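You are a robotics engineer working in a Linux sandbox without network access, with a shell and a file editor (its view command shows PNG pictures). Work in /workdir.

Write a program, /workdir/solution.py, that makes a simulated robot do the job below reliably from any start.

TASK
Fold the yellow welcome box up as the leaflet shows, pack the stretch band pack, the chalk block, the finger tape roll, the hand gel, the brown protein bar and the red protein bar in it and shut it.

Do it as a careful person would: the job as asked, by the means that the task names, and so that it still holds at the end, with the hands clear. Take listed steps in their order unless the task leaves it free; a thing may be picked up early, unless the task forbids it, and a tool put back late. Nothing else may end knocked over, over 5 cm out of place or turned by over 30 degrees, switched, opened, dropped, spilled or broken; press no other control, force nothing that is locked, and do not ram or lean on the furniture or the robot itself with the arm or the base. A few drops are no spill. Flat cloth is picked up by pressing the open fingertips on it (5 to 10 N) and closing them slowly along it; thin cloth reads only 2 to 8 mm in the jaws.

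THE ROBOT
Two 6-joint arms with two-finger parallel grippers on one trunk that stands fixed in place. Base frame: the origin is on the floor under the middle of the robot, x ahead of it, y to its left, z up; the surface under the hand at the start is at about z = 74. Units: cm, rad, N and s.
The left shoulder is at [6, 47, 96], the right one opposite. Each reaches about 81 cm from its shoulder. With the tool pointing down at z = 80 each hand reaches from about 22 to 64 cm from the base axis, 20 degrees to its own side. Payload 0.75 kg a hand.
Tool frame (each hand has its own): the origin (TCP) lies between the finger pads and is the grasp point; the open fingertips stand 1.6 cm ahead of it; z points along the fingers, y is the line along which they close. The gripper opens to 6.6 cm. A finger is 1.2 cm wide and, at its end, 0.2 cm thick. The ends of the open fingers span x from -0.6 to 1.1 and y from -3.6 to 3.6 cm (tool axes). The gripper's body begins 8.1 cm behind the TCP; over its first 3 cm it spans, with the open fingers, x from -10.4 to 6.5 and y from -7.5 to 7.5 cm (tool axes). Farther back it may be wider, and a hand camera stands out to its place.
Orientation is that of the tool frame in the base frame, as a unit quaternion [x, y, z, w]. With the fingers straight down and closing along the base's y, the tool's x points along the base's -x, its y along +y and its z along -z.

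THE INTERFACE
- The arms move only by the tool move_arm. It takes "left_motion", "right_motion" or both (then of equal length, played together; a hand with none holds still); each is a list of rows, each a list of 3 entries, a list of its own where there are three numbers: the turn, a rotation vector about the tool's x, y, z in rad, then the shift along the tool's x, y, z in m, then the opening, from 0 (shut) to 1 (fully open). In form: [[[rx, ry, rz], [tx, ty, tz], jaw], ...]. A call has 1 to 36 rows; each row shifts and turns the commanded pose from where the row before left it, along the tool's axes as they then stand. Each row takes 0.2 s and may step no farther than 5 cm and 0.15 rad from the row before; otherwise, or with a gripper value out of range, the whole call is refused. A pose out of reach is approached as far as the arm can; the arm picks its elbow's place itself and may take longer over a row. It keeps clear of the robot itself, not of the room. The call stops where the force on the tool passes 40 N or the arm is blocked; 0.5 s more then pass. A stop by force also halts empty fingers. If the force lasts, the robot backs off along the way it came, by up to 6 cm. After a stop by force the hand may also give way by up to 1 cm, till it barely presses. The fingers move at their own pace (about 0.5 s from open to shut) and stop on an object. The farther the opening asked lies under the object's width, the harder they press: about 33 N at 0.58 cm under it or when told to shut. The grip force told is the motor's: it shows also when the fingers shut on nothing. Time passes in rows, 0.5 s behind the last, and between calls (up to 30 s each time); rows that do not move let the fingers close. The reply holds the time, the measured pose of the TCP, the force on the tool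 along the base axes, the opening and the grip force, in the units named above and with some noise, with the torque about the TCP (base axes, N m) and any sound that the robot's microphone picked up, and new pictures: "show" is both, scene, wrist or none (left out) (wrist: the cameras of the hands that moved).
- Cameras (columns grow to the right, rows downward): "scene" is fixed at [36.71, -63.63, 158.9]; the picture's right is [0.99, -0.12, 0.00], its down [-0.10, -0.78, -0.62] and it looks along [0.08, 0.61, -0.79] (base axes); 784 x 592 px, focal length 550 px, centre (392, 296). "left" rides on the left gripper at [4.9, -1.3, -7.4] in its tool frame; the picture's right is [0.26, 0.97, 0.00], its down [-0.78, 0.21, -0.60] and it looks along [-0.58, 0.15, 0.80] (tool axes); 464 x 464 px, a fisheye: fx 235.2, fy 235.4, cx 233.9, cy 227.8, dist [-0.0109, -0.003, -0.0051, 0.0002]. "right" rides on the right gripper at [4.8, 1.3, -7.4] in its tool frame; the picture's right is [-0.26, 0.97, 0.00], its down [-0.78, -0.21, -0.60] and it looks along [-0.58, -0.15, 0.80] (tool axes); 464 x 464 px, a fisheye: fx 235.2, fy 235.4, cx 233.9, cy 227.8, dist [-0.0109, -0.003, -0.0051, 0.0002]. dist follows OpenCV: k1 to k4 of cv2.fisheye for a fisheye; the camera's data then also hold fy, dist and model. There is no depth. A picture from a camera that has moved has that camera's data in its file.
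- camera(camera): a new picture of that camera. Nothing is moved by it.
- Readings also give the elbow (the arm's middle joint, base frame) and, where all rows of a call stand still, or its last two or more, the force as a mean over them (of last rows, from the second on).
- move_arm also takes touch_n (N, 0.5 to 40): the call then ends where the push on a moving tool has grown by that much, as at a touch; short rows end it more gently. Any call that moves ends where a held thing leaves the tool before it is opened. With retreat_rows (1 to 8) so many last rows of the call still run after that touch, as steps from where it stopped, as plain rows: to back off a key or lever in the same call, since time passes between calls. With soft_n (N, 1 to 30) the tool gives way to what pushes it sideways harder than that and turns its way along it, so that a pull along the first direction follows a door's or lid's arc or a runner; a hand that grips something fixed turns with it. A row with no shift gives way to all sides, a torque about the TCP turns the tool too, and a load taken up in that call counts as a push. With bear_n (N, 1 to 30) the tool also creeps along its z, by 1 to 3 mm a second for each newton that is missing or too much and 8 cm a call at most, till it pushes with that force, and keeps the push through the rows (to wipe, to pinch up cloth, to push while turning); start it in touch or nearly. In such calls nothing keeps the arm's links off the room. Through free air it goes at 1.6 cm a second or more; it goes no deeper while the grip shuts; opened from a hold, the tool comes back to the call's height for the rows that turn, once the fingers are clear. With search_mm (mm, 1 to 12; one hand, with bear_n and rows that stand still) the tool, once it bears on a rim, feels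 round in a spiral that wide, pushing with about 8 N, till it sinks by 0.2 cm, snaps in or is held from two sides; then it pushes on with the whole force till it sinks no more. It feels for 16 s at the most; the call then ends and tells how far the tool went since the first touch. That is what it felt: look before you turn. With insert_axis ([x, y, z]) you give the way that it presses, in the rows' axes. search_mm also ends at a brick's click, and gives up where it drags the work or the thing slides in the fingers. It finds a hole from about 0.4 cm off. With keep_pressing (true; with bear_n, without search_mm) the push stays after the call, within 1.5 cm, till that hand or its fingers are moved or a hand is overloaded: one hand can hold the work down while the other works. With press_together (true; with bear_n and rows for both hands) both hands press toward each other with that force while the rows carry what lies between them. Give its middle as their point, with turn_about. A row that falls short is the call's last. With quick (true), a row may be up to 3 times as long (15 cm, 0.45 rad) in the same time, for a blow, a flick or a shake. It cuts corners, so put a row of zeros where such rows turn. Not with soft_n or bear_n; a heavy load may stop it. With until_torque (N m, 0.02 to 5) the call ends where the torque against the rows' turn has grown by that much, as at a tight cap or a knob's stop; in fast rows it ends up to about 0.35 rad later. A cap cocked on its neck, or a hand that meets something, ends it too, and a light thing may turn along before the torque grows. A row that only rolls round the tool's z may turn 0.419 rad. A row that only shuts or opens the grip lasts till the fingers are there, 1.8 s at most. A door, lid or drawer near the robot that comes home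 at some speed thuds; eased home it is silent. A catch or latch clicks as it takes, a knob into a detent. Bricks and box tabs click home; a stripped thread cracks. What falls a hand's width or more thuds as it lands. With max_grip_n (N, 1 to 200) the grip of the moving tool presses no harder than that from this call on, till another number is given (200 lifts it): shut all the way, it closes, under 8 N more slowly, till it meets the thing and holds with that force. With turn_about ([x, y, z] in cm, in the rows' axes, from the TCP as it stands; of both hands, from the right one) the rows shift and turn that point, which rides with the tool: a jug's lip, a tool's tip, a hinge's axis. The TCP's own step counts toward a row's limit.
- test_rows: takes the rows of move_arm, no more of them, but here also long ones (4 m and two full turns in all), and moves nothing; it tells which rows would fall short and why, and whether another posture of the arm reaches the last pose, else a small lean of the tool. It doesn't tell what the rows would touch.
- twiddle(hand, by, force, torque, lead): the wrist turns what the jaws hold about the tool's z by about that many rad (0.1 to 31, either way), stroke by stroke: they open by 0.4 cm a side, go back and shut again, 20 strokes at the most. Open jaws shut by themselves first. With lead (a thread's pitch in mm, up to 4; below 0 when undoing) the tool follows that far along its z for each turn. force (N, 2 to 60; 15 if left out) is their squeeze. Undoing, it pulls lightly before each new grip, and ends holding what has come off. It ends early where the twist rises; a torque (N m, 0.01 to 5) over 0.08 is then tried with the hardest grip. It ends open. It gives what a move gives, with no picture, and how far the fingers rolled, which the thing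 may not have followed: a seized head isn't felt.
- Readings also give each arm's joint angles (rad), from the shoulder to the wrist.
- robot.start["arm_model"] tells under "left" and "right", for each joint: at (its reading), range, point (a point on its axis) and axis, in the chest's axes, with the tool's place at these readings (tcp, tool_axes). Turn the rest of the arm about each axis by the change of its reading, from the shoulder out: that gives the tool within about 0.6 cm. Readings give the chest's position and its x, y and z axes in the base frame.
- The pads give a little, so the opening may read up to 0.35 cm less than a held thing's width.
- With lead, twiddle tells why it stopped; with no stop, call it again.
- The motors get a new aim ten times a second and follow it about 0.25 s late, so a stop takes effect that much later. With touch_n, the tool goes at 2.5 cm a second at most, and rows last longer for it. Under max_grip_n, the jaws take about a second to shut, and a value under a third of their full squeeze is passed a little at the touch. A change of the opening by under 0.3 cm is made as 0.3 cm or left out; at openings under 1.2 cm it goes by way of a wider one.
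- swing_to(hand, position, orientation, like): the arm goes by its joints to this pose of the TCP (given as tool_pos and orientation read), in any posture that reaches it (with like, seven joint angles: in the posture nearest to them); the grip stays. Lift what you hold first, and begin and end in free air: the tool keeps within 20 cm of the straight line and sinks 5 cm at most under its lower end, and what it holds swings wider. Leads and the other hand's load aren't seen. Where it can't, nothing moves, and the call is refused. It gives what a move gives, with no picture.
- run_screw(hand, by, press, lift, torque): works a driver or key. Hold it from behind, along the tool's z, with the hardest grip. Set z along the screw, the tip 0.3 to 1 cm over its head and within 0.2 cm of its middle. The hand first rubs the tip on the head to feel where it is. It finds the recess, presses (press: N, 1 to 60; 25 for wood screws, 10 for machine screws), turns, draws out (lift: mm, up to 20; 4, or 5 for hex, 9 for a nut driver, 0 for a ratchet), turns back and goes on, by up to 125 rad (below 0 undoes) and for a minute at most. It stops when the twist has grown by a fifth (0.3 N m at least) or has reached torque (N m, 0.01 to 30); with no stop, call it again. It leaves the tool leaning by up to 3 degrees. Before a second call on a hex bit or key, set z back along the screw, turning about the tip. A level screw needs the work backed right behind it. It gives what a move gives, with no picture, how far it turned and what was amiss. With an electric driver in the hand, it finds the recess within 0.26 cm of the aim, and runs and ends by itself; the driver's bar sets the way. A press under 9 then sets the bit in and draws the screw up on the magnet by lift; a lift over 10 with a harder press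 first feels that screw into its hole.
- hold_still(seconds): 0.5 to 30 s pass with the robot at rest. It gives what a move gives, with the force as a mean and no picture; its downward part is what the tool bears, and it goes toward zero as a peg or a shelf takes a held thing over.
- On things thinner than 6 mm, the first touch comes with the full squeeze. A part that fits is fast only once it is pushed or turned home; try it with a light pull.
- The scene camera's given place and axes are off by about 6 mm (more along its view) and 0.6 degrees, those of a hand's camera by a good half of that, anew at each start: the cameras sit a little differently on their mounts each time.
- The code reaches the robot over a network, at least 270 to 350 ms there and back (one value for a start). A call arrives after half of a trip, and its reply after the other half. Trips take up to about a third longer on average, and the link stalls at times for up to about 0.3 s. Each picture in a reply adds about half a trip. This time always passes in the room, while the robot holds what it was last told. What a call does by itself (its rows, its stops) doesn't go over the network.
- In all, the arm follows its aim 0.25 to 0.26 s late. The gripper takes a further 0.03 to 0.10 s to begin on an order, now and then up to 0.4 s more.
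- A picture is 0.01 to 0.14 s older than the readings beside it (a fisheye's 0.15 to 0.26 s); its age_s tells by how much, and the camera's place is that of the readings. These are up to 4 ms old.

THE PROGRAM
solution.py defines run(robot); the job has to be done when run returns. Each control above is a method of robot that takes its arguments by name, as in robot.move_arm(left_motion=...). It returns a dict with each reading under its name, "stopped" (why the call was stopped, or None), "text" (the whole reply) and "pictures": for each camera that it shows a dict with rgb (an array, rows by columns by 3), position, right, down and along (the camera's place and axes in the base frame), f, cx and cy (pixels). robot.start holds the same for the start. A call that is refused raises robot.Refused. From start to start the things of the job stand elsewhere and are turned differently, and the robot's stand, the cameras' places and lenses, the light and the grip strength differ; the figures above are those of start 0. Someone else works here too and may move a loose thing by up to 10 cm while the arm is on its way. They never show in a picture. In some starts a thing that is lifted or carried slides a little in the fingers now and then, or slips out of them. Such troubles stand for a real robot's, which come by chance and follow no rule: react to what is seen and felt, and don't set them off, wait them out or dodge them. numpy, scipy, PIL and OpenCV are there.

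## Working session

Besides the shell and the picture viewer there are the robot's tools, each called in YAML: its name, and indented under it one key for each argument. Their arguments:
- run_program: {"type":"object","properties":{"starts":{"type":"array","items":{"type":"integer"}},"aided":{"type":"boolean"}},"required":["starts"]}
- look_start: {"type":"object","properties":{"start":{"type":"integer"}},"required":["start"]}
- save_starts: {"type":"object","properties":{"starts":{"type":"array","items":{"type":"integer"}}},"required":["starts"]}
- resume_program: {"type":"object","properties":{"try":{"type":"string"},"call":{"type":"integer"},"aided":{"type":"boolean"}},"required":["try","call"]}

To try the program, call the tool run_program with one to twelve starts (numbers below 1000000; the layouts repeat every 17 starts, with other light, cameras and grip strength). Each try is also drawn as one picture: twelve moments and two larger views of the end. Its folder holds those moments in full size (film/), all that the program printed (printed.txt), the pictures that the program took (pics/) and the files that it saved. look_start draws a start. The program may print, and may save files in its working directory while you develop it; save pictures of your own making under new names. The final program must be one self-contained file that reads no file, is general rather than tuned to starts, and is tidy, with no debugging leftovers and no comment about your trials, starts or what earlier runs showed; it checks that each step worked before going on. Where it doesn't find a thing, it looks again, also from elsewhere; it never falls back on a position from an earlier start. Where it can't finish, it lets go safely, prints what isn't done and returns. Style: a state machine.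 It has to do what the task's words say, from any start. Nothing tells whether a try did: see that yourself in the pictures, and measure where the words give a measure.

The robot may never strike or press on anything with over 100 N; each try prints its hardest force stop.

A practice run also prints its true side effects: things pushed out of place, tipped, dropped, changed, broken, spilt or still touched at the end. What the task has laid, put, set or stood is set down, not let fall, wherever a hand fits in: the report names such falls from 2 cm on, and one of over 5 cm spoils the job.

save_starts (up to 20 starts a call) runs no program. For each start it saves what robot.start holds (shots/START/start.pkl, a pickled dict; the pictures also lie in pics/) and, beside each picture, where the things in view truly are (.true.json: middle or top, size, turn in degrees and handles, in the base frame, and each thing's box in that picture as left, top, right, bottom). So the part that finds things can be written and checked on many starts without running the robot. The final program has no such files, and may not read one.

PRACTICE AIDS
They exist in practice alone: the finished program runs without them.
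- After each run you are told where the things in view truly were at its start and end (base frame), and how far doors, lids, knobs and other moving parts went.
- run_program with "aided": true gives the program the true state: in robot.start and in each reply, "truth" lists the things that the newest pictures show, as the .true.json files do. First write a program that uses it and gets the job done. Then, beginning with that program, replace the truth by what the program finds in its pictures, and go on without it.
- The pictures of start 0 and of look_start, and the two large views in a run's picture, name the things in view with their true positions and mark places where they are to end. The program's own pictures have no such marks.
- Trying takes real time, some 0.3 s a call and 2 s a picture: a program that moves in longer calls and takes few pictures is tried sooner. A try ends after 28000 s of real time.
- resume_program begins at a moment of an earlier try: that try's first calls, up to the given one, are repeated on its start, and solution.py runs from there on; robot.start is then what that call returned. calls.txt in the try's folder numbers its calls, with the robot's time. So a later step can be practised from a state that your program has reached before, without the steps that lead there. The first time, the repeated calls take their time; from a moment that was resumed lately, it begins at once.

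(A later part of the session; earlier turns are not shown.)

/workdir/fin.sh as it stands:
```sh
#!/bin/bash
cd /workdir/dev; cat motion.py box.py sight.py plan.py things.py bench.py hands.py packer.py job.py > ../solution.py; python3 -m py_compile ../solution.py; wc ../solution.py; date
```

run_program:
  starts: [23,40,57,125,188,189,190,191,192,194]
  aided: true

```text
start 23: the program ran to its end; ended at 1626 s after 684 calls; force stops 0; side effects: none; picture: runs/127_start23/film.png
truly, at the start (base frame, cm): yellow welcome box middle [27.8, -27.5, 74.1], turned 130.0 degrees; stretch band pack middle [58.0, 0.4, 75.0], turned -52.0 degrees; yellow welcome box inside top [27.7, -27.6, 74.3], turned 130.0 degrees; chalk block middle [53.7, -7.7, 75.1], turned -145.0 degrees; finger tape roll middle [64.0, -9.6, 75.2], turned -128.0 degrees; hand gel middle [52.1, -18.4, 75.0], turned -43.0 degrees; brown protein bar middle [38.8, -1.3, 74.9], turned -34.0 degrees; red protein bar middle [45.5, 1.6, 74.9], turned -38.0 degrees; yellow welcome box front wall middle [36.5, -20.1, 74.1], turned to -0.0 degrees (shut 90.0, open 0.0); yellow welcome box wall top middle [38.9, -18.1, 74.1], turned to -0.0 degrees (shut 90.0, open 0.0); yellow welcome box inner wall middle [41.2, -16.2, 74.1], turned to -0.0 degrees (shut 90.0, open 0.0); yellow welcome box left front ear middle [45.0, -30.5, 74.1], turned to -0.0 degrees (shut 90.0, open 0.0); yellow welcome box left side middle [36.4, -37.7, 74.1], turned to 0.0 degrees (shut 90.0, open 0.0); yellow welcome box right front ear middle [27.8, -10.0, 74.1], turned to -0.0 degrees (shut 90.0, open 0.0); yellow welcome box right side middle [19.1, -17.2, 74.1], turned to 0.0 degrees (shut 90.0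, open 0.0); yellow welcome box back wall middle [19.1, -34.8, 74.1], turned to -0.0 degrees (shut 90.0, open 0.0)
truly, at the end (base frame, cm): yellow welcome box inside top [38.0, -1.9, 74.3], turned 175.0 degrees; yellow welcome box wall top middle [38.7, 6.6, 79.7], turned to 84.2 degrees (shut 90.0, open 0.0); yellow welcome box front wall middle [38.8, 7.0, 76.9], turned to 89.5 degrees (shut 90.0, open 0.0); yellow welcome box inner wall middle [38.7, 6.3, 77.0], turned to 95.0 degrees (shut 90.0, open 0.0); yellow welcome box lid flap middle [38.7, 5.8, 77.4], turned to 87.6 degrees (shut 90.0, open 0.0); box leaflet middle [59.6, -46.3, 87.3], turned -145.0 degrees; yellow welcome box right lid wing middle [27.9, -1.1, 77.5], turned to 92.5 degrees (shut 90.0, open 0.0); yellow welcome box right side middle [27.4, -0.7, 76.9], turned to 90.0 degrees (shut 90.0, open 0.0); yellow welcome box lid middle [37.9, -2.4, 79.7], turned to 92.1 degrees (shut 90.0, open 0.0); yellow welcome box back wall middle [37.2, -10.4, 76.9], turned to 87.7 degrees (shut 90.0, open 0.0); yellow welcome box right back ear middle [29.5, -9.3, 76.9], turned to 89.5 degrees (shut 90.0, open 0.0); dumbbell bar middle [62.6, 18.1, 76.1], turned 44.0 degrees; yellow welcome box left lid wing middle [48.0, -3.0, 77.5], turned to 92.3 degrees (shut 90.0, open 0.0); yellow welcome box left side middle [48.6, -2.7, 76.9], turned to 90.3 degrees (shut 90.0, open 0.0); star collar middle [64.7, 7.5, 74.9], turned -101.0 degrees
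truly, parts that move: yellow welcome box front wall turns from 90 (shut) to 0 (open) degrees: -0 at the start, -0.1 to 90 on the way, 89.5 at the end; yellow welcome box wall top turns from 90 (shut) to 0 (open) degrees: -0 at the start, -0.3 to 97.4 on the way, 84.2 at the end; yellow welcome box inner wall turns from 90 (shut) to 0 (open) degrees: -0 at the start, -0 to 109.2 on the way, 95 at the end; yellow welcome box left front ear turns from 90 (shut) to 0 (open) degrees: -0 at the start, -64.3 to 149.8 on the way, 89.6 at the end; yellow welcome box left side turns from 90 (shut) to 0 (open) degrees: 0 at the start, 0 to 156.7 on the way, 90.3 at the end; yellow welcome box right front ear turns from 90 (shut) to 0 (open) degrees: -0 at the start, -42.4 to 149.9 on the way, 89.6 at the end; yellow welcome box right side turns from 90 (shut) to 0 (open) degrees: 0 at the start, 0 to 150.3 on the way, 90 at the end; yellow welcome box back wall turns from 90 (shut) to 0 (open) degrees: -0 at the start, -0.3 to 90.4 on the way, 87.7 at the end
#684 The box is folded, packed and shut.

start 40: the program ran to its end; ended at 1587 s after 684 calls; force stops 0; side effects: none; picture: runs/127_start40/film.png
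truly, at the start (base frame, cm): yellow welcome box middle [27.8, -27.5, 74.1], turned 130.0 degrees; stretch band pack middle [58.0, 0.4, 75.0], turned -52.0 degrees; yellow welcome box inside top [27.7, -27.6, 74.3], turned 130.0 degrees; chalk block middle [53.7, -7.7, 75.1], turned -145.0 degrees; finger tape roll middle [64.0, -9.6, 75.2], turned -128.0 degrees; hand gel middle [52.1, -18.4, 75.0], turned -43.0 degrees; brown protein bar middle [38.8, -1.3, 74.9], turned -34.0 degrees; red protein bar middle [45.5, 1.5, 74.9], turned -38.0 degrees; yellow welcome box front wall middle [36.5, -20.1, 74.1], turned to -0.0 degrees (shut 90.0, open 0.0); yellow welcome box wall top middle [38.9, -18.1, 74.1], turned to -0.0 degrees (shut 90.0, open 0.0); yellow welcome box inner wall middle [41.2, -16.2, 74.1], turned to -0.0 degrees (shut 90.0, open 0.0); yellow welcome box left front ear middle [45.0, -30.5, 74.1], turned to -0.0 degrees (shut 90.0, open 0.0); yellow welcome box left side middle [36.4, -37.7, 74.1], turned to 0.0 degrees (shut 90.0, open 0.0); yellow welcome box right front ear middle [27.8, -10.0, 74.1], turned to -0.0 degrees (shut 90.0, open 0.0); yellow welcome box right side middle [19.1, -17.2, 74.1], turned to 0.0 degrees (shut 90.0, open 0.0); yellow welcome box back wall middle [19.0, -34.8, 74.1], turned to -0.0 degrees (shut 90.0, open 0.0)
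truly, at the end (base frame, cm): yellow welcome box inside top [37.3, -1.8, 74.3], turned 176.0 degrees; yellow welcome box wall top middle [37.9, 6.7, 79.7], turned to 84.3 degrees (shut 90.0, open 0.0); yellow welcome box front wall middle [37.9, 7.0, 76.9], turned to 89.5 degrees (shut 90.0, open 0.0); yellow welcome box inner wall middle [37.9, 6.3, 77.0], turned to 94.9 degrees (shut 90.0, open 0.0); yellow welcome box lid flap middle [37.8, 5.9, 76.7], turned to 85.4 degrees (shut 90.0, open 0.0); box leaflet middle [59.5, -46.1, 87.3], turned -146.0 degrees; yellow welcome box lid middle [37.2, -2.3, 79.3], turned to 94.5 degrees (shut 90.0, open 0.0); yellow welcome box right side middle [26.6, -0.8, 76.9], turned to 90.0 degrees (shut 90.0, open 0.0); yellow welcome box right lid wing middle [27.2, -1.3, 77.2], turned to 93.6 degrees (shut 90.0, open 0.0); yellow welcome box back wall middle [36.6, -10.4, 76.9], turned to 87.9 degrees (shut 90.0, open 0.0); dumbbell bar middle [62.6, 18.0, 76.1], turned 44.0 degrees; yellow welcome box left lid wing middle [47.3, -2.9, 77.2], turned to 93.7 degrees (shut 90.0, open 0.0); yellow welcome box left side middle [47.9, -2.4, 76.9], turned to 90.2 degrees (shut 90.0, open 0.0); star collar middle [64.7, 7.4, 74.9], turned -101.0 degrees
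truly, parts that move: yellow welcome box front wall turns from 90 (shut) to 0 (open) degrees: -0 at the start, -0.1 to 90.5 on the way, 89.5 at the end; yellow welcome box wall top turns from 90 (shut) to 0 (open) degrees: -0 at the start, -0.3 to 97.4 on the way, 84.3 at the end; yellow welcome box inner wall turns from 90 (shut) to 0 (open) degrees: -0 at the start, -0 to 109.9 on the way, 94.9 at the end; yellow welcome box left front ear turns from 90 (shut) to 0 (open) degrees: -0 at the start, -68.9 to 149.8 on the way, 89.6 at the end; yellow welcome box left side turns from 90 (shut) to 0 (open) degrees: 0 at the start, 0 to 158.1 on the way, 90.2 at the end; yellow welcome box right front ear turns from 90 (shut) to 0 (open) degrees: -0 at the start, -50.8 to 144.6 on the way, 89.6 at the end; yellow welcome box right side turns from 90 (shut) to 0 (open) degrees: 0 at the start, 0 to 152.6 on the way, 90 at the end; yellow welcome box back wall turns from 90 (shut) to 0 (open) degrees: -0 at the start, -0.3 to 90.4 on the way, 87.9 at the end
#684 The box is folded, packed and shut.

start 57: the program ran to its end; ended at 1681 s after 701 calls; force stops 0; side effects: none; picture: runs/127_start57/film.png
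truly, at the start (base frame, cm): yellow welcome box middle [27.8, -27.5, 74.1], turned 130.0 degrees; stretch band pack middle [58.0, 0.4, 75.0], turned -52.0 degrees; yellow welcome box inside top [27.7, -27.6, 74.3], turned 130.0 degrees; chalk block middle [53.7, -7.7, 75.1], turned -145.0 degrees; finger tape roll middle [64.0, -9.6, 75.2], turned -128.0 degrees; hand gel middle [52.1, -18.4, 75.0], turned -43.0 degrees; brown protein bar middle [38.8, -1.3, 74.9], turned -34.0 degrees; red protein bar middle [45.5, 1.5, 74.9], turned -38.0 degrees; box leaflet middle [59.5, -46.1, 87.3], turned -146.0 degrees; yellow welcome box right front ear middle [27.8, -10.0, 74.1], turned to -0.0 degrees (shut 90.0, open 0.0); yellow welcome box left side middle [36.4, -37.7, 74.1], turned to 0.0 degrees (shut 90.0, open 0.0); yellow welcome box left front ear middle [45.0, -30.5, 74.1], turned to -0.0 degrees (shut 90.0, open 0.0); yellow welcome box inner wall middle [41.2, -16.2, 74.1], turned to -0.0 degrees (shut 90.0, open 0.0); yellow welcome box wall top middle [38.9, -18.1, 74.1], turned to -0.0 degrees (shut 90.0, open 0.0); yellow welcome box front wall middle [36.5, -20.1, 74.1], turned to -0.0 degrees (shut 90.0, open 0.0); yellow welcome box left back ear middle [27.8, -45.0, 74.1], turned to 0.0 degrees (shut 90.0, open 0.0)
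truly, at the end (base frame, cm): yellow welcome box inside top [37.6, -1.4, 74.3], turned 177.0 degrees; yellow welcome box wall top middle [38.0, 7.1, 79.7], turned to 85.1 degrees (shut 90.0, open 0.0); yellow welcome box front wall middle [38.0, 7.4, 76.9], turned to 89.5 degrees (shut 90.0, open 0.0); yellow welcome box inner wall middle [38.0, 6.7, 77.0], turned to 94.1 degrees (shut 90.0, open 0.0); yellow welcome box lid flap middle [37.9, 6.3, 77.2], turned to 87.0 degrees (shut 90.0, open 0.0); box leaflet middle [59.5, -46.1, 87.3], turned -146.0 degrees; yellow welcome box lid middle [37.5, -2.0, 79.6], turned to 92.9 degrees (shut 90.0, open 0.0); yellow welcome box right lid wing middle [27.5, -1.1, 77.4], turned to 93.8 degrees (shut 90.0, open 0.0); yellow welcome box right side middle [26.9, -0.7, 76.9], turned to 90.0 degrees (shut 90.0, open 0.0); yellow welcome box back wall middle [37.1, -10.0, 76.9], turned to 87.8 degrees (shut 90.0, open 0.0); dumbbell bar middle [62.6, 18.0, 76.1], turned 44.0 degrees; yellow welcome box left lid wing middle [47.6, -2.2, 77.4], turned to 93.4 degrees (shut 90.0, open 0.0); yellow welcome box left side middle [48.2, -1.8, 76.9], turned to 90.1 degrees (shut 90.0, open 0.0); star collar middle [64.7, 7.4, 74.9], turned -101.0 degrees
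truly, parts that move: yellow welcome box right front ear turns from 90 (shut) to 0 (open) degrees: -0 at the start, -49.2 to 150.2 on the way, 89.6 at the end; yellow welcome box left side turns from 90 (shut) to 0 (open) degrees: 0 at the start, 0 to 152.2 on the way, 90.1 at the end; yellow welcome box left front ear turns from 90 (shut) to 0 (open) degrees: -0 at the start, -48.9 to 149.6 on the way, 89.6 at the end; yellow welcome box inner wall turns from 90 (shut) to 0 (open) degrees: -0 at the start, -0 to 109.5 on the way, 94.1 at the end; yellow welcome box wall top turns from 90 (shut) to 0 (open) degrees: -0 at the start, -0.2 to 97.5 on the way, 85.1 at the end; yellow welcome box front wall turns from 90 (shut) to 0 (open) degrees: -0 at the start, -0.1 to 90.1 on the way, 89.5 at the end; yellow welcome box left back ear turns from 90 (shut) to 0 (open) degrees: 0 at the start, -48.8 to 149.8 on the way, 89.5 at the end; yellow welcome box back wall turns from 90 (shut) to 0 (open) degrees: -0 at the start, -0.4 to 90.5 on the way, 87.8 at the end
#76 clear_bench: the hand gel has moved
#701 The box is folded, packed and shut.

start 125: the program ran to its end; ended at 1658 s after 715 calls; force stops 0; side effects: none; picture: runs/127_start125/film.png
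truly, at the start (base frame, cm): yellow welcome box middle [27.8, -27.5, 74.1], turned 130.0 degrees; stretch band pack middle [58.0, 0.4, 75.0], turned -52.0 degrees; yellow welcome box inside top [27.7, -27.6, 74.3], turned 130.0 degrees; chalk block middle [53.7, -7.7, 75.1], turned -145.0 degrees; finger tape roll middle [64.0, -9.6, 75.2], turned -128.0 degrees; hand gel middle [52.1, -18.4, 75.0], turned -43.0 degrees; brown protein bar middle [38.8, -1.3, 74.9], turned -34.0 degrees; red protein bar middle [45.5, 1.5, 74.9], turned -38.0 degrees; box leaflet middle [59.5, -46.1, 87.3], turned -146.0 degrees; yellow welcome box left front ear middle [45.0, -30.5, 74.1], turned to -0.0 degrees (shut 90.0, open 0.0); yellow welcome box left side middle [36.4, -37.7, 74.1], turned to 0.0 degrees (shut 90.0, open 0.0); yellow welcome box right front ear middle [27.8, -10.0, 74.1], turned to -0.0 degrees (shut 90.0, open 0.0); yellow welcome box front wall middle [36.5, -20.1, 74.1], turned to -0.0 degrees (shut 90.0, open 0.0); yellow welcome box wall top middle [38.9, -18.1, 74.1], turned to -0.0 degrees (shut 90.0, open 0.0); yellow welcome box inner wall middle [41.2, -16.2, 74.1], turned to -0.0 degrees (shut 90.0, open 0.0); yellow welcome box left back ear middle [27.8, -45.0, 74.1], turned to 0.0 degrees (shut 90.0, open 0.0)
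truly, at the end (base frame, cm): yellow welcome box inside top [37.9, -1.2, 74.3], turned 176.0 degrees; yellow welcome box wall top middle [38.5, 7.3, 79.7], turned to 85.3 degrees (shut 90.0, open 0.0); yellow welcome box front wall middle [38.5, 7.6, 76.9], turned to 89.5 degrees (shut 90.0, open 0.0); yellow welcome box inner wall middle [38.5, 6.9, 77.0], turned to 93.9 degrees (shut 90.0, open 0.0); yellow welcome box lid flap middle [38.4, 6.5, 76.7], turned to 85.4 degrees (shut 90.0, open 0.0); box leaflet middle [59.5, -46.1, 87.3], turned -146.0 degrees; yellow welcome box lid middle [37.9, -1.7, 79.3], turned to 94.5 degrees (shut 90.0, open 0.0); yellow welcome box right side middle [27.3, -0.4, 76.9], turned to 89.8 degrees (shut 90.0, open 0.0); yellow welcome box right lid wing middle [27.9, -0.9, 77.2], turned to 94.6 degrees (shut 90.0, open 0.0); yellow welcome box back wall middle [37.4, -9.8, 76.9], turned to 87.9 degrees (shut 90.0, open 0.0); dumbbell bar middle [62.6, 18.0, 76.1], turned 44.0 degrees; yellow welcome box left lid wing middle [48.0, -2.1, 77.2], turned to 93.1 degrees (shut 90.0, open 0.0); yellow welcome box left side middle [48.6, -1.7, 76.9], turned to 90.3 degrees (shut 90.0, open 0.0); star collar middle [64.7, 7.4, 74.9], turned -101.0 degrees
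truly, parts that move: yellow welcome box left front ear turns from 90 (shut) to 0 (open) degrees: -0 at the start, -64.6 to 149.5 on the way, 89.6 at the end; yellow welcome box left side turns from 90 (shut) to 0 (open) degrees: 0 at the start, 0 to 156.9 on the way, 90.3 at the end; yellow welcome box right front ear turns from 90 (shut) to 0 (open) degrees: -0 at the start, -40.3 to 151.1 on the way, 89.6 at the end; yellow welcome box front wall turns from 90 (shut) to 0 (open) degrees: -0 at the start, -0.1 to 90.6 on the way, 89.5 at the end; yellow welcome box wall top turns from 90 (shut) to 0 (open) degrees: -0 at the start, -0.2 to 98.2 on the way, 85.3 at the end; yellow welcome box inner wall turns from 90 (shut) to 0 (open) degrees: -0 at the start, -0 to 108.6 on the way, 93.9 at the end; yellow welcome box left back ear turns from 90 (shut) to 0 (open) degrees: 0 at the start, -64.5 to 150 on the way, 89.5 at the end; yellow welcome box back wall turns from 90 (shut) to 0 (open) degrees: -0 at the start, -0.2 to 90.4 on the way, 87.9 at the end
#143 STOP stopped in row 5 (left hand): the held thing left the tool; the commanded pose is now the measured one
#143 clear_bench: an arm was stopped
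#715 The box is folded, packed and shut.

start 188: the program ran to its end; ended at 1103 s after 443 calls; force stops 0; side effects: none; picture: runs/127_start188/film.png
truly, at the start (base frame, cm): yellow welcome box middle [39.5, -3.4, 74.1], turned -168.0 degrees; stretch band pack middle [46.1, 37.8, 75.0], turned -4.0 degrees; yellow welcome box inside top [39.6, -3.6, 74.3], turned -168.0 degrees; chalk block middle [45.5, 25.7, 75.1], turned -115.0 degrees; finger tape roll middle [57.6, 28.9, 75.2], turned -113.0 degrees; hand gel middle [54.5, 21.0, 75.0], turned 3.0 degrees; brown protein bar middle [34.0, 22.1, 74.9], turned 14.0 degrees; red protein bar middle [34.3, 32.2, 74.9], turned -16.0 degrees; dumbbell bar middle [36.5, 52.0, 76.1], turned 89.0 degrees; large red plate middle [56.5, 49.3, 80.3], turned 0.0 degrees; yellow welcome box right side middle [26.4, -6.3, 74.1], turned to 0.0 degrees (shut 90.0, open 0.0); star collar middle [45.5, 46.0, 74.9], turned -56.0 degrees; medium green plate middle [56.5, 44.9, 79.6], turned 0.0 degrees; large red plate middle [56.5, 53.7, 80.3], turned 0.0 degrees; small yellow plate middle [56.5, 40.5, 78.6], turned 0.0 degrees; yellow welcome box right front ear middle [24.0, 4.7, 74.1], turned to -0.0 degrees (shut 90.0, open 0.0)
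truly, at the end (base frame, cm): yellow welcome box middle [41.1, 5.6, 74.1], turned -180.0 degrees; yellow welcome box inside top [41.1, 5.4, 74.3], turned -180.0 degrees; yellow welcome box wall top middle [41.0, 14.0, 79.7], turned to 84.0 degrees (shut 90.0, open 0.0); yellow welcome box front wall middle [41.0, 14.3, 76.9], turned to 89.5 degrees (shut 90.0, open 0.0); star collar middle [45.5, 46.0, 74.9], turned -56.0 degrees; dumbbell bar middle [36.5, 52.0, 76.1], turned 89.0 degrees; yellow welcome box inner wall middle [41.0, 13.6, 77.0], turned to 95.2 degrees (shut 90.0, open 0.0); yellow welcome box lid flap middle [41.1, 13.1, 76.7], turned to 85.5 degrees (shut 90.0, open 0.0); small yellow plate middle [56.5, 40.5, 78.6], turned 0.0 degrees; medium green plate middle [56.5, 44.9, 79.6], turned 0.0 degrees; large red plate middle [56.5, 49.3, 80.3], turned 0.0 degrees; yellow welcome box right side middle [30.4, 5.6, 76.9], turned to 89.9 degrees (shut 90.0, open 0.0); yellow welcome box right lid wing middle [31.0, 5.1, 77.2], turned to 93.4 degrees (shut 90.0, open 0.0); yellow welcome box lid middle [41.1, 4.9, 79.3], turned to 94.3 degrees (shut 90.0, open 0.0); star collar middle [45.5, 57.0, 74.9], turned -90.0 degrees; yellow welcome box back wall middle [41.1, -3.2, 76.9], turned to 87.8 degrees (shut 90.0, open 0.0)
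truly, parts that move: yellow welcome box right side turns from 90 (shut) to 0 (open) degrees: 0 at the start, 0 to 153.6 on the way, 89.9 at the end; yellow welcome box right front ear turns from 90 (shut) to 0 (open) degrees: -0 at the start, -54.3 to 149.6 on the way, 89.6 at the end; yellow welcome box right lid wing turns from 90 (shut) to 0 (open) degrees: 0 at the start, 0 to 158.5 on the way, 93.4 at the end; yellow welcome box lid turns from 90 (shut) to 0 (open) degrees: 0 at the start, -1.1 to 94.3 on the way, 94.3 at the end; yellow welcome box lid flap turns from 90 (shut) to 0 (open) degrees: 0 at the start, 0 to 119.8 on the way, 85.5 at the end; yellow welcome box right back ear turns from 90 (shut) to 0 (open) degrees: 0 at the start, -54.3 to 150.6 on the way, 89.5 at the end; yellow welcome box back wall turns from 90 (shut) to 0 (open) degrees: -0 at the start, -0.1 to 90.4 on the way, 87.8 at the end; yellow welcome box left lid wing turns from 90 (shut) to 0 (open) degrees: 0 at the start, 0 to 160.2 on the way, 94.3 at the end
#443 The box is folded, packed and shut.

start 189: the program ran to its end; ended at 1137 s after 472 calls; force stops 0; side effects: none; picture: runs/127_start189/film.png
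truly, at the start (base frame, cm): yellow welcome box middle [42.3, -2.7, 74.1], turned -162.0 degrees; stretch band pack middle [48.1, 33.9, 75.0], turned -21.0 degrees; yellow welcome box inside top [42.3, -2.8, 74.3], turned -162.0 degrees; chalk block middle [46.2, 24.3, 75.1], turned -89.0 degrees; finger tape roll middle [62.1, 32.2, 75.2], turned -65.0 degrees; hand gel middle [55.4, 22.6, 75.0], turned -15.0 degrees; brown protein bar middle [33.9, 21.5, 74.9], turned 15.0 degrees; red protein bar middle [35.2, 31.1, 74.9], turned 14.0 degrees; yellow welcome box right side middle [29.5, -6.8, 74.1], turned to 0.0 degrees (shut 90.0, open 0.0); yellow welcome box front wall middle [38.8, 8.2, 74.1], turned to -0.0 degrees (shut 90.0, open 0.0); yellow welcome box right front ear middle [26.1, 3.9, 74.1], turned to -0.0 degrees (shut 90.0, open 0.0); yellow welcome box wall top middle [37.8, 11.1, 74.1], turned to -0.0 degrees (shut 90.0, open 0.0); dumbbell bar middle [36.5, 52.0, 76.1], turned 89.0 degrees; yellow welcome box inner wall middle [36.9, 14.0, 74.1], turned to -0.0 degrees (shut 90.0, open 0.0); star collar middle [45.5, 46.0, 74.9], turned -56.0 degrees; yellow welcome box back wall middle [45.8, -13.6, 74.1], turned to -0.0 degrees (shut 90.0, open 0.0)
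truly, at the end (base frame, cm): yellow welcome box inside top [40.6, 4.2, 74.3], turned 180.0 degrees; yellow welcome box wall top middle [40.6, 12.7, 79.7], turned to 84.3 degrees (shut 90.0, open 0.0); yellow welcome box front wall middle [40.6, 13.0, 76.9], turned to 89.5 degrees (shut 90.0, open 0.0); star collar middle [45.5, 46.0, 74.9], turned -56.0 degrees; dumbbell bar middle [36.5, 52.0, 76.1], turned 89.0 degrees; yellow welcome box inner wall middle [40.6, 12.3, 77.0], turned to 94.9 degrees (shut 90.0, open 0.0); yellow welcome box lid flap middle [40.6, 11.9, 77.4], turned to 87.6 degrees (shut 90.0, open 0.0); small yellow plate middle [56.5, 40.5, 78.6], turned 0.0 degrees; medium green plate middle [56.5, 44.9, 79.6], turned 0.0 degrees; large red plate middle [56.5, 49.3, 80.3], turned 0.0 degrees; yellow welcome box right lid wing middle [30.5, 4.0, 77.5], turned to 92.3 degrees (shut 90.0, open 0.0); yellow welcome box right side middle [29.9, 4.4, 76.9], turned to 89.8 degrees (shut 90.0, open 0.0); yellow welcome box lid middle [40.6, 3.6, 79.7], turned to 92.2 degrees (shut 90.0, open 0.0); yellow welcome box back wall middle [40.6, -4.4, 76.9], turned to 87.7 degrees (shut 90.0, open 0.0); star collar middle [45.5, 57.0, 74.9], turned -90.0 degrees; large red plate middle [56.5, 53.7, 80.3], turned 0.0 degrees
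truly, parts that move: yellow welcome box right side turns from 90 (shut) to 0 (open) degrees: 0 at the start, 0 to 152.1 on the way, 89.8 at the end; yellow welcome box front wall turns from 90 (shut) to 0 (open) degrees: -0 at the start, -0.1 to 89.9 on the way, 89.5 at the end; yellow welcome box right front ear turns from 90 (shut) to 0 (open) degrees: -0 at the start, -49.1 to 149.6 on the way, 89.6 at the end; yellow welcome box wall top turns from 90 (shut) to 0 (open) degrees: -0 at the start, -0 to 97.4 on the way, 84.3 at the end; yellow welcome box inner wall turns from 90 (shut) to 0 (open) degrees: -0 at the start, -0 to 109 on the way, 94.9 at the end; yellow welcome box back wall turns from 90 (shut) to 0 (open) degrees: -0 at the start, -0.4 to 90.4 on the way, 87.7 at the end; yellow welcome box right lid wing turns from 90 (shut) to 0 (open) degrees: 0 at the start, 0 to 156.7 on the way, 92.3 at the end; yellow welcome box right back ear turns from 90 (shut) to 0 (open) degrees: 0 at the start, -49 to 149.3 on the way, 89.5 at the end
#472 The box is folded, packed and shut.

start 190: the program ran to its end; ended at 1191 s after 489 calls; force stops 0; side effects: none; picture: runs/127_start190/film.png
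truly, at the start (base frame, cm): yellow welcome box middle [48.1, -2.6, 74.1], turned -173.0 degrees; stretch band pack middle [48.2, 34.0, 75.0], turned -4.0 degrees; yellow welcome box inside top [48.2, -2.8, 74.3], turned -173.0 degrees; chalk block middle [46.3, 25.7, 75.1], turned -90.0 degrees; finger tape roll middle [58.4, 33.1, 75.2], turned -111.0 degrees; hand gel middle [54.7, 25.3, 75.0], turned 11.0 degrees; brown protein bar middle [35.7, 26.8, 74.9], turned 11.0 degrees; red protein bar middle [36.2, 33.7, 74.9], turned -3.0 degrees; yellow welcome box right side middle [34.8, -4.3, 74.1], turned to 0.0 degrees (shut 90.0, open 0.0); yellow welcome box right front ear middle [33.4, 6.9, 74.1], turned to -0.0 degrees (shut 90.0, open 0.0); dumbbell bar middle [36.5, 52.0, 76.1], turned 89.0 degrees; star collar middle [45.5, 46.0, 74.9], turned -56.0 degrees; small yellow plate middle [56.5, 40.5, 78.6], turned 0.0 degrees; medium green plate middle [56.5, 44.9, 79.6], turned 0.0 degrees; yellow welcome box right back ear middle [36.3, -15.5, 74.1], turned to 0.0 degrees (shut 90.0, open 0.0); large red plate middle [56.5, 49.3, 80.3], turned 0.0 degrees
truly, at the end (base frame, cm): yellow welcome box inside top [41.0, 4.9, 74.3], turned -179.0 degrees; yellow welcome box wall top middle [40.8, 13.4, 79.7], turned to 83.4 degrees (shut 90.0, open 0.0); yellow welcome box front wall middle [40.8, 13.7, 76.9], turned to 89.5 degrees (shut 90.0, open 0.0); star collar middle [45.5, 46.0, 74.9], turned -56.0 degrees; yellow welcome box inner wall middle [40.8, 13.0, 77.0], turned to 95.8 degrees (shut 90.0, open 0.0); dumbbell bar middle [36.5, 52.0, 76.1], turned 89.0 degrees; yellow welcome box lid flap middle [40.8, 12.6, 76.7], turned to 85.4 degrees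 (shut 90.0, open 0.0); small yellow plate middle [56.5, 40.5, 78.6], turned 0.0 degrees; medium green plate middle [56.5, 44.9, 79.6], turned 0.0 degrees; large red plate middle [56.5, 49.3, 80.3], turned 0.0 degrees; yellow welcome box right side middle [30.3, 4.9, 76.9], turned to 89.9 degrees (shut 90.0, open 0.0); yellow welcome box lid middle [41.0, 4.4, 79.3], turned to 94.4 degrees (shut 90.0, open 0.0); yellow welcome box right lid wing middle [30.8, 4.4, 77.2], turned to 90.8 degrees (shut 90.0, open 0.0); star collar middle [45.5, 57.0, 74.9], turned -90.0 degrees; yellow welcome box back wall middle [41.2, -3.7, 76.9], turned to 87.9 degrees (shut 90.0, open 0.0); large red plate middle [56.5, 53.7, 80.3], turned 0.0 degrees
truly, parts that move: yellow welcome box right side turns from 90 (shut) to 0 (open) degrees: 0 at the start, 0 to 154.2 on the way, 89.9 at the end; yellow welcome box right front ear turns from 90 (shut) to 0 (open) degrees: -0 at the start, -56.5 to 149.2 on the way, 89.6 at the end; yellow welcome box right back ear turns from 90 (shut) to 0 (open) degrees: 0 at the start, -56.4 to 148.2 on the way, 89.5 at the end; yellow welcome box right lid wing turns from 90 (shut) to 0 (open) degrees: 0 at the start, 0 to 153.9 on the way, 90.8 at the end; yellow welcome box lid turns from 90 (shut) to 0 (open) degrees: 0 at the start, -1 to 94.4 on the way, 94.4 at the end; yellow welcome box lid flap turns from 90 (shut) to 0 (open) degrees: 0 at the start, 0 to 117 on the way, 85.4 at the end; yellow welcome box back wall turns from 90 (shut) to 0 (open) degrees: -0 at the start, -0.1 to 90.4 on the way, 87.9 at the end; yellow welcome box front wall turns from 90 (shut) to 0 (open) degrees: -0 at the start, -0.1 to 90.5 on the way, 89.5 at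 the end
#362 pack: the chalk block has moved
#489 The box is folded, packed and shut.

start 191: the program ran to its end; ended at 1084 s after 448 calls; force stops 0; side effects: none; picture: runs/127_start191/film.png
truly, at the start (base frame, cm): yellow welcome box middle [41.6, -0.7, 74.1], turned -153.0 degrees; stretch band pack middle [45.7, 34.3, 75.0], turned 7.0 degrees; yellow welcome box inside top [41.7, -0.9, 74.3], turned -153.0 degrees; chalk block middle [45.3, 26.7, 75.1], turned -86.0 degrees; finger tape roll middle [56.2, 34.0, 75.2], turned -110.0 degrees; hand gel middle [54.9, 24.8, 75.0], turned -5.0 degrees; brown protein bar middle [32.7, 25.2, 74.9], turned 7.0 degrees; red protein bar middle [34.0, 33.0, 74.9], turned -22.0 degrees; yellow welcome box right front ear middle [24.6, 3.3, 74.1], turned to -0.0 degrees (shut 90.0, open 0.0); yellow welcome box right side middle [29.6, -6.7, 74.1], turned to 0.0 degrees (shut 90.0, open 0.0); medium green plate middle [56.5, 44.9, 79.6], turned 0.0 degrees; small yellow plate middle [56.5, 40.5, 78.6], turned 0.0 degrees; large red plate middle [56.5, 49.3, 80.3], turned 0.0 degrees; yellow welcome box front wall middle [36.5, 9.5, 74.1], turned to -0.0 degrees (shut 90.0, open 0.0); star collar middle [45.5, 46.0, 74.9], turned -56.0 degrees; yellow welcome box wall top middle [35.1, 12.2, 74.1], turned to -0.0 degrees (shut 90.0, open 0.0)
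truly, at the end (base frame, cm): yellow welcome box inside top [39.7, 3.7, 74.3], turned 179.0 degrees; yellow welcome box wall top middle [39.8, 12.2, 79.7], turned to 85.4 degrees (shut 90.0, open 0.0); star collar middle [45.5, 46.0, 74.9], turned -56.0 degrees; dumbbell bar middle [36.5, 52.0, 76.1], turned 89.0 degrees; yellow welcome box front wall middle [39.8, 12.6, 76.9], turned to 89.5 degrees (shut 90.0, open 0.0); yellow welcome box inner wall middle [39.8, 11.9, 77.0], turned to 93.9 degrees (shut 90.0, open 0.0); yellow welcome box lid flap middle [39.8, 11.4, 77.3], turned to 87.3 degrees (shut 90.0, open 0.0); small yellow plate middle [56.5, 40.5, 78.6], turned 0.0 degrees; medium green plate middle [56.5, 44.9, 79.6], turned 0.0 degrees; large red plate middle [56.5, 49.3, 80.3], turned 0.0 degrees; yellow welcome box back wall middle [39.6, -4.9, 76.9], turned to 87.7 degrees (shut 90.0, open 0.0); yellow welcome box right lid wing middle [29.6, 3.7, 77.5], turned to 91.6 degrees (shut 90.0, open 0.0); yellow welcome box right side middle [29.1, 4.1, 76.9], turned to 89.9 degrees (shut 90.0, open 0.0); yellow welcome box lid middle [39.7, 3.2, 79.6], turned to 92.4 degrees (shut 90.0, open 0.0); star collar middle [45.5, 57.0, 74.9], turned -90.0 degrees; large red plate middle [56.5, 53.7, 80.3], turned 0.0 degrees
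truly, parts that move: yellow welcome box right front ear turns from 90 (shut) to 0 (open) degrees: -0 at the start, -51.2 to 150.1 on the way, 89.6 at the end; yellow welcome box right side turns from 90 (shut) to 0 (open) degrees: 0 at the start, 0 to 152.7 on the way, 89.9 at the end; yellow welcome box front wall turns from 90 (shut) to 0 (open) degrees: -0 at the start, -0.1 to 90.5 on the way, 89.5 at the end; yellow welcome box wall top turns from 90 (shut) to 0 (open) degrees: -0 at the start, -0 to 98.4 on the way, 85.4 at the end; yellow welcome box right lid wing turns from 90 (shut) to 0 (open) degrees: 0 at the start, 0 to 156 on the way, 91.6 at the end; yellow welcome box right back ear turns from 90 (shut) to 0 (open) degrees: 0 at the start, -51.2 to 149.8 on the way, 89.5 at the end; yellow welcome box lid turns from 90 (shut) to 0 (open) degrees: 0 at the start, -0.3 to 92.4 on the way, 92.4 at the end; yellow welcome box lid flap turns from 90 (shut) to 0 (open) degrees: 0 at the start, 0 to 119.2 on the way, 87.3 at the end
#448 The box is folded, packed and shut.

start 192: the program ran to its end; ended at 1100 s after 446 calls; force stops 0; side effects: none; picture: runs/127_start192/film.png
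truly, at the start (base frame, cm): yellow welcome box middle [40.0, -4.3, 74.1], turned 168.0 degrees; stretch band pack middle [46.5, 35.3, 75.0], turned 10.0 degrees; yellow welcome box inside top [39.9, -4.4, 74.3], turned 168.0 degrees; chalk block middle [46.5, 26.7, 75.1], turned -87.0 degrees; finger tape roll middle [61.1, 31.6, 75.2], turned -87.0 degrees; hand gel middle [58.2, 21.5, 75.0], turned -4.0 degrees; brown protein bar middle [35.2, 24.2, 74.9], turned 15.0 degrees; red protein bar middle [34.9, 33.4, 74.9], turned 27.0 degrees; yellow welcome box right side middle [26.8, -1.6, 74.1], turned to 0.0 degrees (shut 90.0, open 0.0); small yellow plate middle [56.5, 40.5, 78.6], turned 0.0 degrees; medium green plate middle [56.5, 44.9, 79.6], turned 0.0 degrees; star collar middle [45.5, 46.0, 74.9], turned -56.0 degrees; yellow welcome box right front ear middle [29.1, 9.4, 74.1], turned to -0.0 degrees (shut 90.0, open 0.0); yellow welcome box right back ear middle [24.6, -12.6, 74.1], turned to 0.0 degrees (shut 90.0, open 0.0); large red plate middle [56.5, 49.3, 80.3], turned 0.0 degrees; dumbbell bar middle [36.5, 52.0, 76.1], turned 89.0 degrees
truly, at the end (base frame, cm): yellow welcome box inside top [41.1, 4.8, 74.3], turned -180.0 degrees; yellow welcome box wall top middle [41.0, 13.3, 79.7], turned to 83.6 degrees (shut 90.0, open 0.0); yellow welcome box front wall middle [41.0, 13.6, 76.9], turned to 89.5 degrees (shut 90.0, open 0.0); star collar middle [45.5, 46.0, 74.9], turned -56.0 degrees; yellow welcome box inner wall middle [41.0, 12.9, 77.0], turned to 95.6 degrees (shut 90.0, open 0.0); dumbbell bar middle [36.5, 52.0, 76.1], turned 89.0 degrees; yellow welcome box lid flap middle [41.0, 12.5, 76.7], turned to 85.4 degrees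 (shut 90.0, open 0.0); small yellow plate middle [56.5, 40.5, 78.6], turned 0.0 degrees; medium green plate middle [56.5, 44.9, 79.6], turned 0.0 degrees; large red plate middle [56.5, 49.3, 80.3], turned 0.0 degrees; yellow welcome box right side middle [30.4, 4.9, 76.9], turned to 89.9 degrees (shut 90.0, open 0.0); yellow welcome box right lid wing middle [30.9, 4.4, 77.2], turned to 91.8 degrees (shut 90.0, open 0.0); yellow welcome box lid middle [41.1, 4.2, 79.3], turned to 94.4 degrees (shut 90.0, open 0.0); star collar middle [45.5, 57.0, 74.9], turned -90.0 degrees; yellow welcome box back wall middle [41.1, -3.8, 76.9], turned to 87.8 degrees (shut 90.0, open 0.0); large red plate middle [56.5, 53.7, 80.3], turned 0.0 degrees
truly, parts that move: yellow welcome box right side turns from 90 (shut) to 0 (open) degrees: 0 at the start, 0 to 154.9 on the way, 89.9 at the end; yellow welcome box right front ear turns from 90 (shut) to 0 (open) degrees: -0 at the start, -58.8 to 149.9 on the way, 89.6 at the end; yellow welcome box right back ear turns from 90 (shut) to 0 (open) degrees: 0 at the start, -58.7 to 150 on the way, 89.5 at the end; yellow welcome box lid flap turns from 90 (shut) to 0 (open) degrees: 0 at the start, 0 to 120.4 on the way, 85.4 at the end; yellow welcome box lid turns from 90 (shut) to 0 (open) degrees: 0 at the start, -0.9 to 94.5 on the way, 94.4 at the end; yellow welcome box right lid wing turns from 90 (shut) to 0 (open) degrees: 0 at the start, 0 to 156 on the way, 91.8 at the end; yellow welcome box left lid wing turns from 90 (shut) to 0 (open) degrees: 0 at the start, 0 to 157.9 on the way, 92.7 at the end; yellow welcome box back wall turns from 90 (shut) to 0 (open) degrees: -0 at the start, -0.1 to 90.5 on the way, 87.8 at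 the end
#446 The box is folded, packed and shut.

start 194: the program ran to its end; ended at 1158 s after 466 calls; force stops 0; side effects: none; picture: runs/127_start194/film.png
truly, at the start (base frame, cm): yellow welcome box middle [43.3, -2.3, 74.1], turned -161.0 degrees; stretch band pack middle [45.7, 35.3, 75.0], turned -3.0 degrees; yellow welcome box inside top [43.4, -2.5, 74.3], turned -161.0 degrees; chalk block middle [46.3, 26.9, 75.1], turned -69.0 degrees; finger tape roll middle [57.0, 33.7, 75.2], turned -85.0 degrees; hand gel middle [55.7, 24.5, 75.0], turned -15.0 degrees; brown protein bar middle [32.2, 24.2, 74.9], turned -3.0 degrees; red protein bar middle [33.2, 32.2, 74.9], turned 8.0 degrees; dumbbell bar middle [36.5, 52.0, 76.1], turned 89.0 degrees; star collar middle [45.5, 46.0, 74.9], turned -56.0 degrees; medium green plate middle [56.5, 44.9, 79.6], turned 0.0 degrees; large red plate middle [56.5, 49.3, 80.3], turned 0.0 degrees; yellow welcome box right front ear middle [27.0, 3.9, 74.1], turned to -0.0 degrees (shut 90.0, open 0.0); small yellow plate middle [56.5, 40.5, 78.6], turned 0.0 degrees; yellow welcome box right side middle [30.7, -6.7, 74.1], turned to 0.0 degrees (shut 90.0, open 0.0); star collar middle [45.5, 57.0, 74.9], turned -90.0 degrees
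truly, at the end (base frame, cm): yellow welcome box inside top [41.3, 3.9, 74.3], turned -180.0 degrees; yellow welcome box wall top middle [41.2, 12.4, 79.7], turned to 84.6 degrees (shut 90.0, open 0.0); star collar middle [45.5, 46.0, 74.9], turned -56.0 degrees; yellow welcome box front wall middle [41.2, 12.8, 76.9], turned to 89.5 degrees (shut 90.0, open 0.0); dumbbell bar middle [36.5, 52.0, 76.1], turned 89.0 degrees; yellow welcome box inner wall middle [41.2, 12.1, 77.0], turned to 94.6 degrees (shut 90.0, open 0.0); yellow welcome box lid flap middle [41.2, 11.6, 77.2], turned to 87.0 degrees (shut 90.0, open 0.0); small yellow plate middle [56.5, 40.5, 78.6], turned 0.0 degrees; medium green plate middle [56.5, 44.9, 79.6], turned 0.0 degrees; large red plate middle [56.5, 49.3, 80.3], turned 0.0 degrees; yellow welcome box right back ear middle [33.6, -4.3, 76.9], turned to 89.5 degrees (shut 90.0, open 0.0); yellow welcome box right side middle [30.6, 4.0, 76.9], turned to 90.0 degrees (shut 90.0, open 0.0); yellow welcome box lid middle [41.3, 3.4, 79.6], turned to 92.8 degrees (shut 90.0, open 0.0); yellow welcome box right lid wing middle [31.1, 3.6, 77.4], turned to 91.9 degrees (shut 90.0, open 0.0); yellow welcome box back wall middle [41.3, -4.7, 76.9], turned to 87.8 degrees (shut 90.0, open 0.0); star collar middle [45.5, 57.0, 74.9], turned -90.0 degrees
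truly, parts that move: yellow welcome box right front ear turns from 90 (shut) to 0 (open) degrees: -0 at the start, -54.3 to 149.9 on the way, 89.6 at the end; yellow welcome box right side turns from 90 (shut) to 0 (open) degrees: 0 at the start, 0 to 153.6 on the way, 90 at the end; yellow welcome box right lid wing turns from 90 (shut) to 0 (open) degrees: 0 at the start, 0 to 156 on the way, 91.9 at the end; yellow welcome box right back ear turns from 90 (shut) to 0 (open) degrees: 0 at the start, -54.2 to 149.1 on the way, 89.5 at the end; yellow welcome box lid turns from 90 (shut) to 0 (open) degrees: 0 at the start, -1 to 92.8 on the way, 92.8 at the end; yellow welcome box lid flap turns from 90 (shut) to 0 (open) degrees: 0 at the start, 0 to 119 on the way, 87 at the end; yellow welcome box back wall turns from 90 (shut) to 0 (open) degrees: -0 at the start, -0.1 to 90.5 on the way, 87.8 at the end; yellow welcome box front wall turns from 90 (shut) to 0 (open) degrees: -0 at the start, -0.1 to 89.9 on the way, 89.5 at the end
#337 pack: the chalk block has moved
#466 The box is folded, packed and shut.
```

```bash
cd /workdir && cp -r dev dev127 && ./fin.sh && cp solution.py solution_127.py && wc solution.py && python3 -m py_compile solution.py && python3 unused.py; sed -n 1,60p solution.py
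```

```text
  2155  12836 106587 ../solution.py
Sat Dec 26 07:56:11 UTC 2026
  2155  12836 106587 solution.py
unused def __call__
no self pressing
no self edge_pose
no self seen_again
no self room_beside
no self slide
from collections import namedtuple
from contextlib import suppress
from functools import cached_property, partial
from itertools import combinations, product
from types import MappingProxyType

import numpy as np
import cv2
from scipy.optimize import least_squares
from scipy.spatial.transform import Rotation

UP = np.array([0.0, 0.0, 1.0])
TABLE, WORK_AREA = 74.0, (40.0, -8.0)
STAND_FRONT, STAND_TOP = 19.5, 83.8
FULL_OPENING = 6.6


class Setback(Exception):
    """A step did not go as planned and may be tried again."""


class OutOfReach(Setback):
    """No posture of the arm does what is asked."""


def unit(v):
    v = np.asarray(v, float)
    return v / max(np.linalg.norm(v), 1e-12)


def level(v):
    return unit([v[0], v[1], 0.0])


def apart(a, b):
    return np.linalg.norm((a - b)[:2])


def rot(v):
    return cv2.Rodrigues(np.asarray(v, float))[0]


def rotvec(R):
    return Rotation.from_matrix(R).as_rotvec()


def spin(axis, degrees):
    return rot(unit(axis) * np.radians(degrees))


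def leaning(toward, degrees):
    """Direction that points down, leant by so many degrees toward a level direction."""
    a = np.radians(degrees)
    return level(toward) * np.sin(a) - UP * np.cos(a)


def tool_axes(z, x=None, y=None):
    """Tool orientation with the fingers along z and its x (or y) axis as near as may be to the one given."""
    z = unit(z)
    if x is None:
```

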